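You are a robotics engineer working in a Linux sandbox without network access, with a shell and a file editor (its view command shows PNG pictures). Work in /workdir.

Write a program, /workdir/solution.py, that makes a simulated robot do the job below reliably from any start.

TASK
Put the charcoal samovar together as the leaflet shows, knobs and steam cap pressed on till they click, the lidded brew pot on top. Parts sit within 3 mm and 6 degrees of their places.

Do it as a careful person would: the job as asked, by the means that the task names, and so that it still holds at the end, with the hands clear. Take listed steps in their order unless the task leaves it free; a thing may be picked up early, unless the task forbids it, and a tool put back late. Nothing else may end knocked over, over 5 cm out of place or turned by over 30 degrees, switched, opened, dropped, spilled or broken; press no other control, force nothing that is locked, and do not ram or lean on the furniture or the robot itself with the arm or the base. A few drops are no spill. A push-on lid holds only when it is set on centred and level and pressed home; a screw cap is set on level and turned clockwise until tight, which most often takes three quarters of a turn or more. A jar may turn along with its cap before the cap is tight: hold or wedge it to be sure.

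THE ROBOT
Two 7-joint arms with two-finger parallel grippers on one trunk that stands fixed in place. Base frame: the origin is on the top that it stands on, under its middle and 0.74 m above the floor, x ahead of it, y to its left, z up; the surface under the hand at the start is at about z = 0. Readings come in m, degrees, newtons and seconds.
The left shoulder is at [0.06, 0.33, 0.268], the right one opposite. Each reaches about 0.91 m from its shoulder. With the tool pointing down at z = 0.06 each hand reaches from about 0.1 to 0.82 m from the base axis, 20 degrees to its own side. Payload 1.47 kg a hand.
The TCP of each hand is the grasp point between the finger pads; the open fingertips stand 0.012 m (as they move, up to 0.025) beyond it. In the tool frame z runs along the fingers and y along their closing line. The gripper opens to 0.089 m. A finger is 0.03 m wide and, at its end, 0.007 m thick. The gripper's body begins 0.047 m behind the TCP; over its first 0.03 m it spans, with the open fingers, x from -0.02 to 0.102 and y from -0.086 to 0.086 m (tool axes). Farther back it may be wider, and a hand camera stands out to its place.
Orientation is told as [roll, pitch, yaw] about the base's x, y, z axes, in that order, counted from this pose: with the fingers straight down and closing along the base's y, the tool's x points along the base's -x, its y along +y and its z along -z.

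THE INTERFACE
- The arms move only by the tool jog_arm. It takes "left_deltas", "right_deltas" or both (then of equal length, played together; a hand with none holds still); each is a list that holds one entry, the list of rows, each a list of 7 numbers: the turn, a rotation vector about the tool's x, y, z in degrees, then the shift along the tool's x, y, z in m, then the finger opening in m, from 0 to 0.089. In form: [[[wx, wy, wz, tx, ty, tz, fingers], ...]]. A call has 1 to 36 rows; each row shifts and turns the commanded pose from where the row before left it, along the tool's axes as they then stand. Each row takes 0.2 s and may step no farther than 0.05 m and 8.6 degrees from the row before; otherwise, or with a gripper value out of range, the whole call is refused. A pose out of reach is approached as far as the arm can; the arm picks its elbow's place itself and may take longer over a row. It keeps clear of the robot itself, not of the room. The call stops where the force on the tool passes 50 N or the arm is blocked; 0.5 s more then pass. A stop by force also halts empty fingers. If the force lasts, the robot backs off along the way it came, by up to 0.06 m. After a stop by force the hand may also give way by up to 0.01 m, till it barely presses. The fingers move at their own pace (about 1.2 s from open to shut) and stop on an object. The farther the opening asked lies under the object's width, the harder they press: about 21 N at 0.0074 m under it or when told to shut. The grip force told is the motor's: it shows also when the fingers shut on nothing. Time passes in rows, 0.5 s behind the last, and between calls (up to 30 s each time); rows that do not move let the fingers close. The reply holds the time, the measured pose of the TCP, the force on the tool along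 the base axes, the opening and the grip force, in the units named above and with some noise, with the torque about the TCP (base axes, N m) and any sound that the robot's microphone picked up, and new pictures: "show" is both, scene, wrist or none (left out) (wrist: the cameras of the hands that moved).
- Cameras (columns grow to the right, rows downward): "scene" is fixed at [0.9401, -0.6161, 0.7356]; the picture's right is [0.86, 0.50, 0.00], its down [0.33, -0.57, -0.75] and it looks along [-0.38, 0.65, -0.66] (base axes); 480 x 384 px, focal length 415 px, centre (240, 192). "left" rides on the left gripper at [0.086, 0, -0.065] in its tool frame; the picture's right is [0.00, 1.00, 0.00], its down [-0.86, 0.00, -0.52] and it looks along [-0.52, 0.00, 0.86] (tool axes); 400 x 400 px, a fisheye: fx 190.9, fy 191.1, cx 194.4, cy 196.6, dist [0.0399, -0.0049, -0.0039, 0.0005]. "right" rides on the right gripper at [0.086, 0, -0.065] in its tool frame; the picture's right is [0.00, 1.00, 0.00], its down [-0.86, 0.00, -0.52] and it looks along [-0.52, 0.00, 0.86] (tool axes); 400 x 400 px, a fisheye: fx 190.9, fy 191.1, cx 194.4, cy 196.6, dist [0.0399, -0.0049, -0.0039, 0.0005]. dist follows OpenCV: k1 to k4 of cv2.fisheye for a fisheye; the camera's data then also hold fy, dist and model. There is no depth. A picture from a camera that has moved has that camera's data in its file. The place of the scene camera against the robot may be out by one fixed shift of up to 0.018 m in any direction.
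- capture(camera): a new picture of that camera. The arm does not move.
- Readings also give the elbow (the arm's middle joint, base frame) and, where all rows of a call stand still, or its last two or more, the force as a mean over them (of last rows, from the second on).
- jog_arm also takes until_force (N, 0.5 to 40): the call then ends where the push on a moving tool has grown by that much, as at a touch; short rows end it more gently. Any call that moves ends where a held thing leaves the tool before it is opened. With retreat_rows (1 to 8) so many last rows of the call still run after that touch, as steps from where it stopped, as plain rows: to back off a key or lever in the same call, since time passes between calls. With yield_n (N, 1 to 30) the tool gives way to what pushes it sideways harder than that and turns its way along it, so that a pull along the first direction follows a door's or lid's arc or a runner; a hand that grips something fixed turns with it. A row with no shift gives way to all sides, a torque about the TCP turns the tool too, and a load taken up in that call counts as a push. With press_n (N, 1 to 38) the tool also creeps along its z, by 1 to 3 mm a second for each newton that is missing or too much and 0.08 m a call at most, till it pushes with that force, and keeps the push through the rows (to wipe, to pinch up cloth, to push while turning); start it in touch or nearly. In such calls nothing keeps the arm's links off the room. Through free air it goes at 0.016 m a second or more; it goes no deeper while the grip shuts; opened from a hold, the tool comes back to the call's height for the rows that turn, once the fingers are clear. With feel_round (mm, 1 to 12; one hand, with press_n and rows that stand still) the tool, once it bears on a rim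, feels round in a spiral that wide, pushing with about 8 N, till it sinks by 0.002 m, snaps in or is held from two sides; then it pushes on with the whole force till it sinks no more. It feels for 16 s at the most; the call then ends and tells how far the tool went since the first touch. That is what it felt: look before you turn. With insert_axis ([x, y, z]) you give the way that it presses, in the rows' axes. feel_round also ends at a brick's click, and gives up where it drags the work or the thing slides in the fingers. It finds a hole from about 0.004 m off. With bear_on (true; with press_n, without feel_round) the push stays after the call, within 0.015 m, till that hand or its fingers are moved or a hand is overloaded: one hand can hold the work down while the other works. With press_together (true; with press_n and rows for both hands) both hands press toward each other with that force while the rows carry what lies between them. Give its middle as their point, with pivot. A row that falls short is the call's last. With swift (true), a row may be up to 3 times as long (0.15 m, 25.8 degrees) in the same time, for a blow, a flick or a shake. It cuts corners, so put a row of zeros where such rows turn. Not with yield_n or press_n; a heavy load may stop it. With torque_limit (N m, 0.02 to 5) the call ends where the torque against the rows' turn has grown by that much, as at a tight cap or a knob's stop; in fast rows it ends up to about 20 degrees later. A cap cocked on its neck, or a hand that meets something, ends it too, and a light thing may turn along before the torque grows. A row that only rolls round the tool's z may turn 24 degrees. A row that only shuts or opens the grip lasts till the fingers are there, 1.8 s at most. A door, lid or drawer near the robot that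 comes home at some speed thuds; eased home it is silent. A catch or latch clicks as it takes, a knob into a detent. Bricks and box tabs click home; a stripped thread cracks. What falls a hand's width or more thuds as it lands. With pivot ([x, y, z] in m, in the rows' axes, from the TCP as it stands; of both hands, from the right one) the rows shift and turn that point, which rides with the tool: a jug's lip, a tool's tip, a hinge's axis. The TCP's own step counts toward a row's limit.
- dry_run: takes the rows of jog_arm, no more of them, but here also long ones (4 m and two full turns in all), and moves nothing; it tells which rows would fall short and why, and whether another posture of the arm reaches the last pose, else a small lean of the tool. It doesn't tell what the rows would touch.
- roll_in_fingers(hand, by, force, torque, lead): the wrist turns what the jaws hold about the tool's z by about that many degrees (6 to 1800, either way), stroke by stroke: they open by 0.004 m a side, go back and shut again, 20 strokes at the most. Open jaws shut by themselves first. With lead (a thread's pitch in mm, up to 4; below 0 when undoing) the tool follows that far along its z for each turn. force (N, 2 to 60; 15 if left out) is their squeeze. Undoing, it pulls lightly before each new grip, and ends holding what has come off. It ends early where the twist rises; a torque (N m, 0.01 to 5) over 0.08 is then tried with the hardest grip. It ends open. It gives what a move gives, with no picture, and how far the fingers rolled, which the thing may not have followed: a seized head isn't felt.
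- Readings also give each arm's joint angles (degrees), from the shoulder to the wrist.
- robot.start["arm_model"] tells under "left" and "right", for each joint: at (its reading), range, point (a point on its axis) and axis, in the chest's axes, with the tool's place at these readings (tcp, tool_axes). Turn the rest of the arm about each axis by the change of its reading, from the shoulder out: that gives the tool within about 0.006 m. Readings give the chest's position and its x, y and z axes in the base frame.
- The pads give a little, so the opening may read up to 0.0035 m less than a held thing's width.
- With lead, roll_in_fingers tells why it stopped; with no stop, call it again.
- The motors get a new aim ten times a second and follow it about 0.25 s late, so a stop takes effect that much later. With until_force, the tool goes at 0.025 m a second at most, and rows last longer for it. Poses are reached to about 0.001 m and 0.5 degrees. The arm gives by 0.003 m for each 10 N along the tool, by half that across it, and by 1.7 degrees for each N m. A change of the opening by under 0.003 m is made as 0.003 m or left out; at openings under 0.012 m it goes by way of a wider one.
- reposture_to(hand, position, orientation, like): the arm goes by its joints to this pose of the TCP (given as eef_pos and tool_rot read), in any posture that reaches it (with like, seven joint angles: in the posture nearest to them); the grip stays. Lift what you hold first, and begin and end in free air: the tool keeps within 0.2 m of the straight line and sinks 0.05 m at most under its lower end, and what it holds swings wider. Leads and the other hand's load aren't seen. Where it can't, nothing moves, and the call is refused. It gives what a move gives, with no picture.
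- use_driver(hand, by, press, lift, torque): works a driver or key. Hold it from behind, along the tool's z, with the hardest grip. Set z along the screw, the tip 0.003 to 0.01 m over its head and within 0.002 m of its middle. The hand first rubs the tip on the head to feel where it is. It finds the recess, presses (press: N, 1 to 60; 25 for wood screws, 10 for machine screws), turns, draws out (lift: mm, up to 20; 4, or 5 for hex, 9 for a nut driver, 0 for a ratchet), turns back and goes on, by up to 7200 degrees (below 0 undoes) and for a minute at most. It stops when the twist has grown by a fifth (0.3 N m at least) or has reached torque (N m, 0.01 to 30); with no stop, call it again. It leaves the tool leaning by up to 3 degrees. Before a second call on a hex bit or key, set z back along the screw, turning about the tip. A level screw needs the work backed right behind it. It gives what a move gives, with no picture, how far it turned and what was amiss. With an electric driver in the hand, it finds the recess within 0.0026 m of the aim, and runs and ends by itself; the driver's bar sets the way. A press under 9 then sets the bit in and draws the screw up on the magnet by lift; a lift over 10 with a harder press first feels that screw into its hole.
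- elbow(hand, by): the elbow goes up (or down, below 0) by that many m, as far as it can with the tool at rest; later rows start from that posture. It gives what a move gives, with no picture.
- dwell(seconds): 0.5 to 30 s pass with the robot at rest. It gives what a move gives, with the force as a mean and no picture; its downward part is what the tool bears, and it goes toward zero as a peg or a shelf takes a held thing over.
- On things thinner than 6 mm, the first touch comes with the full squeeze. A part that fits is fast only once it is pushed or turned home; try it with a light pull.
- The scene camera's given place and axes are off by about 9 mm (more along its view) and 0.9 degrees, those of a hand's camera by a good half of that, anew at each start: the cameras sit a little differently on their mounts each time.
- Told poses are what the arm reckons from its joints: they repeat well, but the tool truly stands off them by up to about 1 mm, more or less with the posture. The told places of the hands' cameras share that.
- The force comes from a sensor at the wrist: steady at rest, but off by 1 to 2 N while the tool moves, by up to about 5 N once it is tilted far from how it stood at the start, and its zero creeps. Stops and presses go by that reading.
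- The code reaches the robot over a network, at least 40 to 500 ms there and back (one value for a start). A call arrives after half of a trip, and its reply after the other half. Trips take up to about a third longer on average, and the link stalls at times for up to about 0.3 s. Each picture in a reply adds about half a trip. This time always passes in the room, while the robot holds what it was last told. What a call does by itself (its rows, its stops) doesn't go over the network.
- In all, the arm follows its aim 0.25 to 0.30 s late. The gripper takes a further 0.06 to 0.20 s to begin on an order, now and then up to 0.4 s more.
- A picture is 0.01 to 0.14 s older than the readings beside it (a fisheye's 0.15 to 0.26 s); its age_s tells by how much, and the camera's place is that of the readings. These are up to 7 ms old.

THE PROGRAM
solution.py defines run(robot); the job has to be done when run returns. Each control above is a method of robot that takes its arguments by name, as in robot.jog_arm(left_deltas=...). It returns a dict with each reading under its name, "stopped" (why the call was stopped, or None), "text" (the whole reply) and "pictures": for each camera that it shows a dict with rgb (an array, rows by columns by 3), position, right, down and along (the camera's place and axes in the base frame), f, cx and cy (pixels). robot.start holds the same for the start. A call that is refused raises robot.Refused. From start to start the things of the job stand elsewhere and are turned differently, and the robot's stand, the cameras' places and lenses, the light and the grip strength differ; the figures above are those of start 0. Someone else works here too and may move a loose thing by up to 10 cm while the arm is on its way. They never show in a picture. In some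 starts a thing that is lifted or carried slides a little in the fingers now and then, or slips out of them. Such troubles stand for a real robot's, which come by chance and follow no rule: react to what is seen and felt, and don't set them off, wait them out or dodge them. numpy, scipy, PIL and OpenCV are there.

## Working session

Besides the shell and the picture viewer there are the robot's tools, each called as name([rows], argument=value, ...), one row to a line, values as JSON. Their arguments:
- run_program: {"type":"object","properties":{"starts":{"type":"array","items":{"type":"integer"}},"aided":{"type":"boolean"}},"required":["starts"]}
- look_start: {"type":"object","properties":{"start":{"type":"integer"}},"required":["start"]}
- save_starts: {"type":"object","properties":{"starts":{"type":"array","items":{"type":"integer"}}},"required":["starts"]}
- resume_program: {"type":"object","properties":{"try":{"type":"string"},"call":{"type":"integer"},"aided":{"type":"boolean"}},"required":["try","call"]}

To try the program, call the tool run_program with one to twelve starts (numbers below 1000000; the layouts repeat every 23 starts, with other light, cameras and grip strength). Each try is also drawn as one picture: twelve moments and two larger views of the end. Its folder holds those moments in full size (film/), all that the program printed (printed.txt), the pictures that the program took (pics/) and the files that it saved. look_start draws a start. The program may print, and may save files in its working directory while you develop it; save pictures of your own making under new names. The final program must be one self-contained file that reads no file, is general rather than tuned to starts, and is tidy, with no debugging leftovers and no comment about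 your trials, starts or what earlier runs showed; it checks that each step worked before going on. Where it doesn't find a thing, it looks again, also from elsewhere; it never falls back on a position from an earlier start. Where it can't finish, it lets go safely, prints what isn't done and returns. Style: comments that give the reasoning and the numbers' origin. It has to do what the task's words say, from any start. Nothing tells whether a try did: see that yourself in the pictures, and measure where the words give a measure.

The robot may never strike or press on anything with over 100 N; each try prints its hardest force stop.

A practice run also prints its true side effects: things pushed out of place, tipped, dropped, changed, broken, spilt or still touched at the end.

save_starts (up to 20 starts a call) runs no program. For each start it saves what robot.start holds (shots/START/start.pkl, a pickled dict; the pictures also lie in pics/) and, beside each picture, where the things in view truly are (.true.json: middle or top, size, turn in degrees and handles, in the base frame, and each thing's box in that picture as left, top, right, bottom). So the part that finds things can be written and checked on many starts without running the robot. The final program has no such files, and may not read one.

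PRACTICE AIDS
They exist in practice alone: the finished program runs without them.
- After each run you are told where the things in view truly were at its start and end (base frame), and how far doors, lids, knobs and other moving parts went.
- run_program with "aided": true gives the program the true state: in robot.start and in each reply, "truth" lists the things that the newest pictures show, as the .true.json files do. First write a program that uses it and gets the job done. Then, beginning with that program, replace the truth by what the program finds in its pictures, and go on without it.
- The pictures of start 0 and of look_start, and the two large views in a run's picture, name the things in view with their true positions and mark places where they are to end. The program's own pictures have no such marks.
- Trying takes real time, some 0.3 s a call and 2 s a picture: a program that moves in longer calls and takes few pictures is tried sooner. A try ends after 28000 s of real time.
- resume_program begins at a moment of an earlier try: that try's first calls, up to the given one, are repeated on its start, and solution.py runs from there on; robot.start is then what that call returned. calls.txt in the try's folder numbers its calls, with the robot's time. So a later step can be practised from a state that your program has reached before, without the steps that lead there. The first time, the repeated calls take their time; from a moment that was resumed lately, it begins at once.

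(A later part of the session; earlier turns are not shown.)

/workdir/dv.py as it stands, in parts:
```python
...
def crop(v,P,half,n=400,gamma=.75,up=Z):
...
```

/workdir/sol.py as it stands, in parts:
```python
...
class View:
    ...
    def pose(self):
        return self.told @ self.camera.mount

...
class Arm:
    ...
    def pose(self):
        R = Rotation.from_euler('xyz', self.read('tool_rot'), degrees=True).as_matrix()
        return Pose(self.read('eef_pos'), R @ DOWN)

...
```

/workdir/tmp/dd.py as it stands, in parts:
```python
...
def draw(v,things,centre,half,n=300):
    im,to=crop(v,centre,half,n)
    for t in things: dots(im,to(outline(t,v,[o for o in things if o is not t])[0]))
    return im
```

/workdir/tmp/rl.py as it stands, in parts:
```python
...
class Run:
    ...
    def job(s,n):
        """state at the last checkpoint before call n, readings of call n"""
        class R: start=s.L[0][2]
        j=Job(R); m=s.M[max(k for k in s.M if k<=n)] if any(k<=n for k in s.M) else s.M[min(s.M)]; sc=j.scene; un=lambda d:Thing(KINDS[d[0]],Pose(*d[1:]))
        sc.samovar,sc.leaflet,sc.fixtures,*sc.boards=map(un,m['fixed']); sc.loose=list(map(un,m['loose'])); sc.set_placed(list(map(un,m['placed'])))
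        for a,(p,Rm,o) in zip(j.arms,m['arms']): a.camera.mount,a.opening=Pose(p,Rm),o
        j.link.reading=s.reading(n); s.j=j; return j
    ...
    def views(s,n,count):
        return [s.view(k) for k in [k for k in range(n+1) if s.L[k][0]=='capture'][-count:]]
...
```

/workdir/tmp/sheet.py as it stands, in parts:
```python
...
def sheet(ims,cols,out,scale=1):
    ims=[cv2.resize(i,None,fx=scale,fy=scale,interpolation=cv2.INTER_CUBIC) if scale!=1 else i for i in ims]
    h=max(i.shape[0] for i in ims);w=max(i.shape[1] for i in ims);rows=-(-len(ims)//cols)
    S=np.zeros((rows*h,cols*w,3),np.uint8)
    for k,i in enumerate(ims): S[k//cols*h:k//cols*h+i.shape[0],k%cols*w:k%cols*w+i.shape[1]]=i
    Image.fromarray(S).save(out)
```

View /workdir/tmp/a.png

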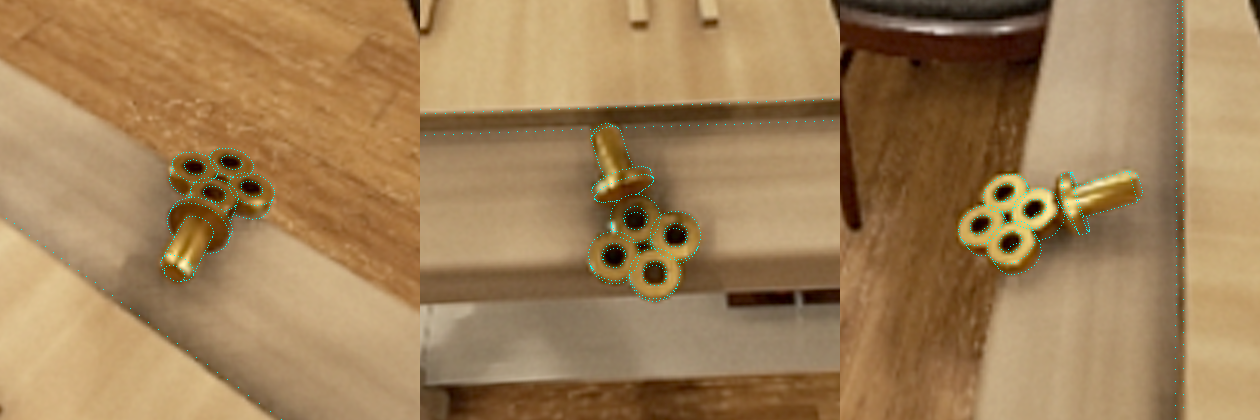

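```bash
cd /workdir && cut -c1-170 runs/018_start30/printed.txt | sed -n 70,90p; cat > tmp/v5.py <<'E'
from rl import *
r=Run('018'); ims=[]
for n,m in ((73,73),(233,233)):
    j=r.job(n); S=j.scene.samovar
    for v in r.views(m,2):
        c=min((S.pose([s*.088,0,.128]) for s in(-1,1)),key=lambda c:np.linalg.norm(c-v.tool.p))
        ims+=[crop(v,c,.045,330)[0],draw(v,[S],c,.045,330)]
sheet(ims,4,'tmp/a.png')
E
./py tmp/v5.py
```

```text
[ 233   423s] -- step 1 wooden grip
[ 245   450s] examine wooden grip [ 547.2 -370.8   19.1] merit 0.83 d[1.2 0.2 0.1] yaw0.5 tilt 0.3
[ 245   450s] plan wooden grip seat right cost 0.7 lean 0 0 w 18.000000000000004 open 38 25 gcost 0.00
[ 253   465s]   rest share 0.60 moved [0.1 0.4 0. ] [-0.1 -0.  -0. ] d[0.5 0.4 0. ] yaw-0.1 tilt 0.0
[ 254   467s]   taken w 17.5 grip 22.7 hover d[0.6 0.2 0.1] yaw-0.5 tilt 0.3
[ 257   474s]   load share 0.61 moved [0. 0. 0.] [0. 0. 0.] d[ 0.1 -0.8 -0.3] yaw0.5 tilt 0.0
[ 257   474s]   track True [[0.77, 1184.74], [0.84, 181.0]] d[0.7 0.2 0. ] yaw-0.2
[ 259   478s]   load share 0.68 moved [0. 0. 0.] [0. 0. 0.] d[ 0.3 -0.6  0.1] yaw0.6 tilt 0.1
[ 259   478s]   track True [[0.74, 1104.3], [0.85, 186.69]] d[0.7 0.1 0. ] yaw-0.4
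[ 263   484s]     touch 3 short by [ 0.3 -0.2  9.3] F [-0.6  0.  -0.1]
[ 274   501s]   track True [[0.66, 1638.61], [0.62, 282.62]] d[0.9 0.5 0. ] yaw-0.5
[ 274   501s]   sits True [-0.5  0.7  0.6] deg 0.7 d[ 0.4 -0.3  0.2] yaw-0.1 tilt 0.3
[ 274   501s] DONE wooden grip cpu 38
[ 274   501s] -- step 2 tap key
[ 286   530s] examine tap key [ 723.2 -283.6    7.1] merit 0.61 d[0.2 0.4 0.1] tilt 106.3/106 yaw-0.9
Trying again: no hand can get at the tap key.
[ 286   530s] -- step 2 tap key
[ 298   559s] examine tap key [ 723.2 -283.6    6.9] merit 0.62 d[ 0.2  0.4 -0.1] tilt 106.1/106 yaw-1.0
Trying again: no hand can get at the tap key.
[ 298   559s] -- step 2 tap key
[ 310   588s] examine tap key [ 723.1 -283.5    6.9] merit 0.63 d[ 0.1  0.5 -0.1] tilt 105.7/106 yaw-0.9
```

View /workdir/tmp/a.png

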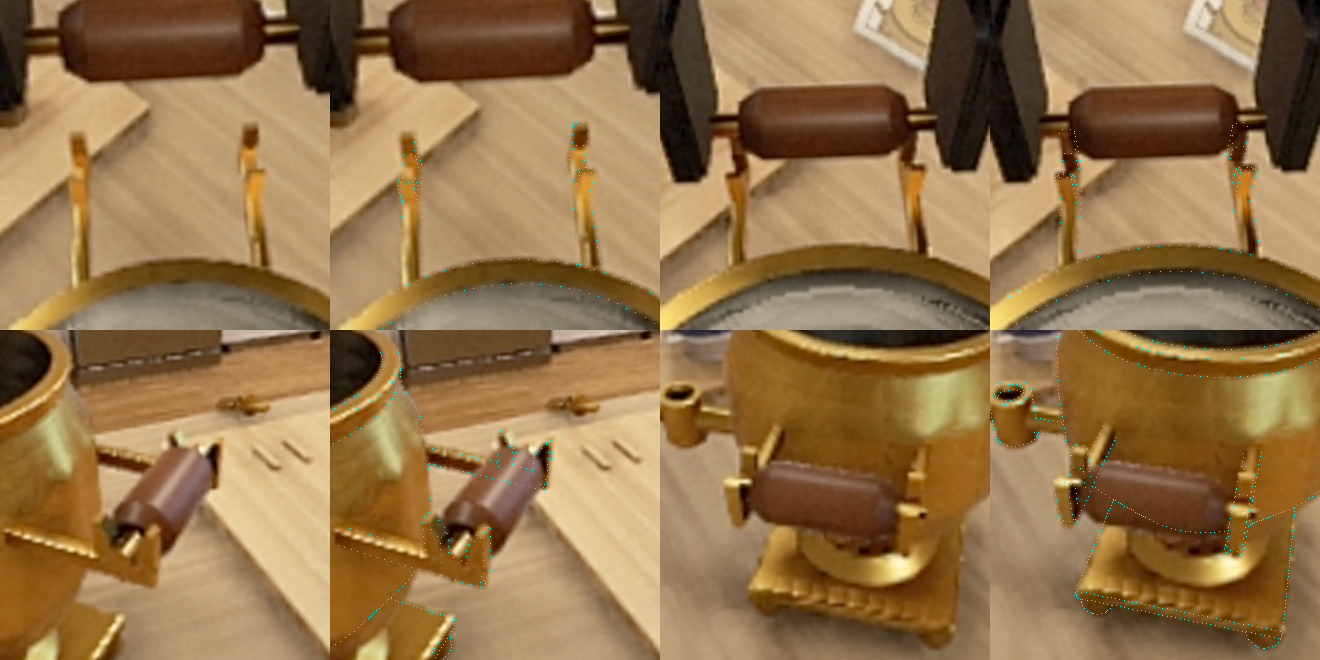

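```bash
cd /workdir && wc -l src/*.py && cat src/60_plan.py
```

```text
   256 src/10_geometry.py
    65 src/20_hand.py
   145 src/30_things.py
   317 src/40_sight.py
   218 src/45_find.py
   195 src/50_arm.py
   127 src/55_scene.py
   272 src/60_plan.py
   425 src/70_job.py
  2020 total
# ---------------------------------------------------------------- planning grasps and views
# Costs are in one measure: 1 is about as bad as a joint at its limit or a gap that has all but closed.

HOVER = 0.045  # the open hand stops this far back from a grasp to look
LIFT = 0.025   # a part goes straight up by this much first, which takes the key out of its holder
MOST_LEAN = 62  # at more the gripper's side meets the table

# Where a part can be pinched: the height on its axis and the width there, how far the fingertips should reach past
# that point (all mm), the directions of the closing line, and a cost. Holds by the ends are for tight places.
AROUND = [heading(azimuth) for azimuth in range(0, 360, 15)]
HOLDS = {GRIP: [(0, 18, 7, AROUND, 0), (0, 55, 7, (Z, -Z), 1.5)],
         KEY: [(38.2, 5.8, 10, (Y, -Y), 0), (38.2, 31.8, 7, (X, -X), 0.5), (38.2, 31.8, 4.5, (X, -X), 0.7)],
         FLUE: [(107, 32, 12, AROUND, 0.2), (13, 32, 12, AROUND, 0.2), (60, 32, 12, AROUND, 0)],
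         LID: [(26, 43.2, 6.5, AROUND, 0)],
         CAP: [(11, 16.8, 6, AROUND, 0), (4, 16.8, 6, AROUND, 0.2), (8.85, 17.7, 6, (Z, -Z), 1)],
         KNOB: [(16.6, 19.6, 7.5, AROUND, 0), (4, 17.2, 5, AROUND, 0.5), (10.4, 20.8, 6, (Z, -Z), 1)],
         CROWN: [(28.6, 58, 8.6, AROUND, 0), (3, 43.8, 5, AROUND, 0.5), (17, 34, 12, (Z, -Z), 1)],
         POT: [(32, 58, 12, AROUND, 0)],
         POT_LID: [(20, 13.6, 5.5, AROUND, 0), (8, 40, 6, AROUND, 0.5)]}

Grasp = namedtuple('Grasp', 'pose width cost')  # pose: of the tool, in the part's frame
Placing = namedtuple('Placing', 'cost pose opening')  # pose: of the part
Plan = namedtuple('Plan', 'cost arm grasp opening placing')


@cache
def grasps_of(kind):
    """The holds with the hand pitched about the closing line, and with the part in the middle of the pads or near
    a corner of them, which lets a leaning hand come closer to the ground."""
    grasps = []
    for height, width, depth, lines, cost in HOLDS[kind]:
        frames = [Pose(Z * height * MM, swing(Y, line)) for line in lines]
        for pitch, side, past in product(range(0, 360, 10), (0, 5, -5, 9.5, -9.5, 12, -12), {depth, min(depth - 2, 5)}):
            R = turn(Y * pitch) @ DOWN
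            tool = Pose(-R @ (side * MM, 0, tip_of(width * MM) - past * MM), R)
            grasps += [Grasp(frame @ tool, width * MM, cost + (side / 15) ** 2 + 0.05 * (depth - past)) for frame in frames]
    return grasps


def symmetries(kind, period=None):
    """The turns of a part about its middle that change nothing."""
    return [Pose().nudged(np.r_[0, 0, 0, flip, 0, 0], kind.middle) @ Pose(R=turn(Z * spin))
            for flip in (0, 180)[:1 + kind.reversible] for spin in range(0, 360, period or kind.period or 15)]


def lean_cost(downward, easy=MOST_LEAN):
    lean = np.degrees(np.arccos(np.clip(downward, -1, 1)))
    return np.where(lean <= min(1.35 * easy, MOST_LEAN), (lean / easy) ** 2, np.inf)


class Destination:
    """Where a part may be put: in any of the attitudes at any of the level sites, each a pose with a cost."""

    def __init__(self, space, attitudes, sites, easy_lean, rise):
        self.space, self.easy_lean, self.rise, self.known = space, easy_lean, rise, {}
        self.attitudes, self.sites = attitudes, sorted(sites, key=lambda site: site[0])
        self.costs = np.array([cost for cost, _ in attitudes])
        self.ups = np.array([pose.R[2] for _, pose in attitudes])

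    def priors(self, axes):
        """The cost of each attitude for a tool that points along these axes of the part."""
        return lean_cost(-axes @ self.ups.T, self.easy_lean) + self.costs

    def visit(self, arm, tool, width):
        """The cost of setting down with the tool at that pose, and the opening to let go with."""
        key = arm.name, width, *np.round(tool.p, 4), *np.round(tool.R.ravel(), 2)
            # Where a corner of the pads meets the ground first, the part may fall the last few millimetres.
            fall = max(MM - self.space.height(tool, hand_at(width)), 0)
            cost, opening = fall / 0.004 if fall < 0.006 else np.inf, None
            tool = tool.shifted(Z * fall)
            for pose in (tool, tool.shifted(Z * self.rise)):
                if cost < np.inf:
                    cost += self.space.strain(arm, pose) / 2
            if cost < np.inf:
                narrowness, opening = self.space.access(tool, width, self.rise, (0.012, 0.007))
                cost += narrowness
            self.known[key] = cost, opening

    def best(self, arm, grasp, limit=np.inf, now=None):
        """The best placing under the limit for a part in that grasp, or None; near the tool's pose now, if given."""
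        priors, best = self.priors(grasp.pose.axis), None
        for k in np.argsort(priors):
            for site_cost, site in self.sites:
                pose = site @ self.attitudes[k][1]
                cost, tool = priors[k] + site_cost, pose @ grasp.pose
                if cost >= limit - 0.05:
                    break
                if now:
                    cost += np.linalg.norm(turn_of(now.R.T @ tool.R)) / 40 + span(now.p, tool.p) / 0.05
                if cost < limit:
                    more, opening = self.visit(arm, tool, grasp.width)
                    if cost + more < limit:
                        best, limit = Placing(cost + more, pose, opening), cost + more
        return best


def onto(scene, part, seat):
    """A part's seat as a destination. The part comes in from above all that is built, and the hand stays near
    upright. The key alone, which hardly stands by itself, may be brought straight from lying with a leaning hand."""
    kind = part.kind
    rise = scene.top + 0.02 - Thing(kind, seat).cloud[:, 2].min()
    return Destination(scene.space(part), [(0, Pose(R=seat.R) @ s) for s in symmetries(kind)], [(0, Pose(seat.p))],
                       MOST_LEAN if kind is KEY else 32, rise)


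def aside(scene, part, arms, tilts, bound_for):
    """A free spot on a board as a destination, for the part tilted in one of these ways (cost, degrees). The spot is
    within easy reach of the arm that is nearest now, and of the other if only that can go on to where it is bound."""
    kind = part.kind
    attitudes = []
    for (cost, tilt), spin in product(tilts, symmetries(kind, 15)):
        pose = Pose(R=turn(X * tilt)) @ spin
        attitudes.append((cost, pose.shifted(-at_height(pose(kind.middle), pose(kind.cloud)[:, 2].min()))))
    half = np.array(BOARD_HALF) * MM - kind.high[1] - 0.025
    spots = np.vstack([board.pose(at_height(lattice(-half, half, 0.015).reshape(-1, 2), BOARD_TOP * MM))
                       for board in scene.boards])
    taken = np.vstack([thing.cloud for thing in scene.things(*scene.boards)])
    room = KDTree(taken[:, :2]).query(spots[:, :2])[0] - span(attitudes[-1][1](kind.cloud), 0).max()
    costs = np.where(room > 0.008, np.maximum(1 - room / 0.06, 0) ** 2, np.inf) + span(spots, part.middle)
    arm = min(arms, key=lambda arm: span(arm.chain.shoulder, part.middle))
    for carrier in [arm] if span(arm.chain.shoulder, bound_for) < 0.68 else arms:
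        costs += np.maximum(span(spots, carrier.chain.shoulder) - 0.56, 0) / 0.05
    space, sites = scene.space(part), []
    # A site is turned so that a hand can lean over it from the side to which the part's top is tilted.
    leaning = Pose(0.035 * Z, turn(X * 45) @ turn(Z * 90) @ DOWN)
    while len(sites) < 48 and costs.min() < np.inf:
        spot, cost = spots[costs.argmin()], costs.min()
        costs[span(spots, spot) < 0.05] = np.inf
        for yaw in (0, 30, 150, 180, 210, 330):
            site = Pose(spot, turn(Z * (bearing(spot - arm.chain.shoulder) + yaw)))
            ease = min(space.strain(arm, tool) + 2 - space.room(tool, hand_at(0.04), most=0.02) / 0.01
                       for tool in (site @ leaning, site @ leaning @ Pose(R=turn(Z * 180))))
            sites.append((cost + min(ease, 1.5), site))
    return Destination(space, attitudes, sites, MOST_LEAN, LIFT)


def resting_places(scene, arms, part, bound_for):
    """Where a part can be put to be taken anew, and whether that rights it: on its foot, or else on its side.
    A squat part may be let go somewhat tilted, by 0.4 of the angle at which it would topple."""
    kind = part.kind
    if kind is not GRIP:
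        foot = kind.cloud[kind.cloud[:, 2] < 0.2 * MM, 0].max()
        tilts = [(1.5, 0)] if kind is KEY else [(0, 0), (0.5, 0.4 * bearing((kind.middle[2], foot)))]
        yield aside(scene, part, arms, tilts, bound_for), part.tipped
    if part.tipped or kind is KEY:
        tilts = [(0, 90 if kind.reversible else 85)] + [(0.5, 120)] * (kind in (KNOB, CAP))
        yield aside(scene, part, arms, tilts, bound_for), False


def plan_move(scene, arms, part, destination, limit=np.inf):
    """The best arm, grasp and placing to bring the part to the destination at a cost under the limit, or None."""
    space, own = scene.space(part), Space([part], scene.floor)
    grasps = grasps_of(part.kind)
    axes = np.array([grasp.pose.axis for grasp in grasps])
    # A part that is held far to one side of its middle would swing down in the fingers.
    levers = span(part.pose([grasp.pose(Z * tip_of(grasp.width)) for grasp in grasps]), part.middle)
    picking = (np.array([grasp.cost for grasp in grasps]) + lean_cost(-axes @ part.pose.R[2])
               + (np.maximum(levers - 0.02, 0) / 0.02) ** 2)
    priors = picking + destination.priors(axes).min(1) + (destination.sites or [(np.inf,)])[0][0]
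    best = Plan(limit, *[None] * 4)
    for k in np.argsort(priors):
        if priors[k] >= best.cost - 0.15:
            break
        grasp = grasps[k]
        tool = part.pose @ grasp.pose
        if space.height(tool, hand_at(grasp.width)) < 0.0007 or own.room(tool, hand_at(grasp.width + 0.0015)) <= 0:
            continue
        narrowness = None
        for arm in arms:
            strain = sum(space.strain(arm, pose) for pose in (tool, tool.shifted(-HOVER * tool.axis))) / 2
            if priors[k] + strain >= best.cost:
                continue
            if narrowness is None:
                narrowness, opening = space.access(tool, grasp.width, 2 * LIFT, (0.02, 0.011, 0.006))
                if opening and own.room(tool, hand_at(opening), np.linspace(0, -HOVER, 6)[:, None] * tool.axis) < MM:
                    narrowness = np.inf
            cost = picking[k] + strain + narrowness
            if cost < best.cost and (placing := destination.best(arm, grasp, best.cost - cost)):
                best = Plan(cost + placing.cost, arm, grasp, opening, placing)
    return best if best.arm else None


def plan_press(scene, arms, part):
    """The arm and the tool pose with which the shut fingertips rest on top of a part.
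    A hand that has to lean touches with the outer edge of one tip, 7 mm from the middle."""
    destination, options = onto(scene, part, part.pose), []
    for arm, lean in product(arms, range(-30, 31, 10)):
        R = turn(X * lean) @ DOWN
        contact = (0, -0.007 * np.sign(lean), tip_of(0))
        grasp = Grasp(Pose(Z * part.kind.high[2] - R @ contact, R), 0, 0)
        if placing := destination.best(arm, grasp):
            options.append((placing.cost + 0.3 * arm.parked, arm, placing.pose @ grasp.pose))
    if not options:
        raise Trouble(f'no hand can get at the {part.kind.name} to press it')
    return min(options, key=lambda option: option[0])[1:]


def viewpoints(scene, arm, target, distance, count, elevations, subject=None):
    """Up to count tool poses from which the camera sees the target from different sides, in an order that turns
    the wrist one way. subject is the thing that is looked at."""
    space, hiders = scene.space(), scene.things(subject)
    outward = np.cross(unit(at_height(target - arm.chain.shoulder, 0)), Z)
    options = []
    for yaw, elevation, farther, lean in product(range(0, 360, 20), elevations, (1, 1.3, 1.7), (0, 15, 30)):
        direction = turn(Z * yaw) @ turn(Y * elevation) @ -X
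        R = turn(outward * lean) @ turn(Z * yaw) @ DOWN
        if angle(R @ LENS.axis, -direction) < 35:
            cost = 2 * (farther - 1) + lean / 40 + abs(elevation - elevations[0]) / 40
            options.append((cost, direction, Pose(target + farther * distance * direction - R @ LENS.p, R)))

    @cache
    def cost_of(k):
        cost, direction, tool = options[k]
        eye, hand = tool(LENS.p), hand_at(WIDE)
        if (space.height(tool, hand) < 0.015 or space.strain(arm, tool) == np.inf or space.room(tool, hand, most=0.015) < 0.015
                or hand.cast(LENS.p, -direction[None] @ tool.R, 0.005)[0] < np.inf):
            return np.inf
        rays = unit(target + 0.008 * SIGHTS[::20] - eye)
        hidden = np.min([np.full(len(rays), 9)] + [thing.cast(eye, rays)[0] for thing in hiders], 0)
        return cost + space.strain(arm, tool) + 3 * np.mean(hidden < np.linalg.norm(target - eye) - 0.02)

    chosen = []
    spacing = min(55, 170 / count)
    for _ in range(count):
        crowding = [sum(4 * max(1 - angle(direction, options[j][1]) / spacing, 0) ** 2 for j in chosen)
                    for _, direction, _ in options]
        best, least = None, 5
        for k in sorted(range(len(options)), key=lambda k: options[k][0] + crowding[k]):
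            if options[k][0] + crowding[k] < least - 0.05 and cost_of(k) + crowding[k] < least:
                best, least = k, cost_of(k) + crowding[k]
        chosen += [] if best is None else [best]
    poses = sorted((options[k][2] for k in set(chosen)), key=lambda tool: arm.chain.solve(tool)[6])
    return poses if arm.read('joint angles')[6] < 0 else poses[::-1]


def plan_route(scene, arm, goal, opening):
    """The lowest way to the goal: straight up to a first pose, by the joints to a second (given with its joint
    angles), straight down. Since anything may have been moved by 10 cm, it passes over the height of the tallest
    loose part, and over the samovar's within that much of it."""
    chain, space = arm.chain, scene.space()
    tallest = max([0.065] + [top for part in scene.loose if (top := part.cloud[:, 2].max()) < 0.14])
    hands = Hand(arm.width, arm.load), Hand(arm.width if arm.load else opening, arm.load)

    def raised(pose, hand, height):
        """Where the arm can't reach so high, or something overhangs, the pose is drawn back as well."""
        low, needed = chain.solve(pose), space.room(pose, hand, most=0.002)
        inward, back = unit(at_height(chain.shoulder - pose.p, 0)), -at_height(pose.axis, 0)
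        for aside_by in (0 * Z, 0.03 * inward, 0.06 * back, 0.06 * inward, 0.12 * back, 0.1 * inward, *0.06 * np.array(AROUND[::3])):
            shift = Z * max(height - pose.p[2], 0) + aside_by
            q = chain.solve(pose.shifted(shift))
            if (q is not None and q[3] > 22 and q[5] > 8 and abs(q[6]) < 172 and (low is None or abs(q[6] - low[6]) < 90)
                    and space.room(pose, hand, np.linspace(0, 1, 10)[1:, None] * shift, 0.002) >= needed - 0.001):
                return pose.shifted(shift), q
        return None

    def clear(q):
        tool, hand = chain.forward(q)[0], hands[1]
        corners = tool(hand.corners)
        if scene.samovar:
            near = span(corners, scene.samovar.pose.p) < 0.2
            if (corners[:, 2] < np.where(near, scene.top, tallest) + 0.015).any():
                return False
        return space.height(tool, hand) > 0.015 and space.room(tool, hand, most=0.02) == 0.02 and space.link_room(chain, q) > 0

    for height in np.arange(min(arm.pose.p[2], goal.p[2]), 0.45, 0.025):
        up, down = raised(arm.pose, hands[0], height), raised(goal, hands[1], height)
        if up and down and all(map(clear, np.linspace(up[1], down[1], int(abs(down[1] - up[1])[:6].max() / 2
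                                                                          + abs(down[1] - up[1])[6] / 15) + 2))):
            return up[0], *down
    raise Trouble(f'the {arm.name} arm finds no free way')
```

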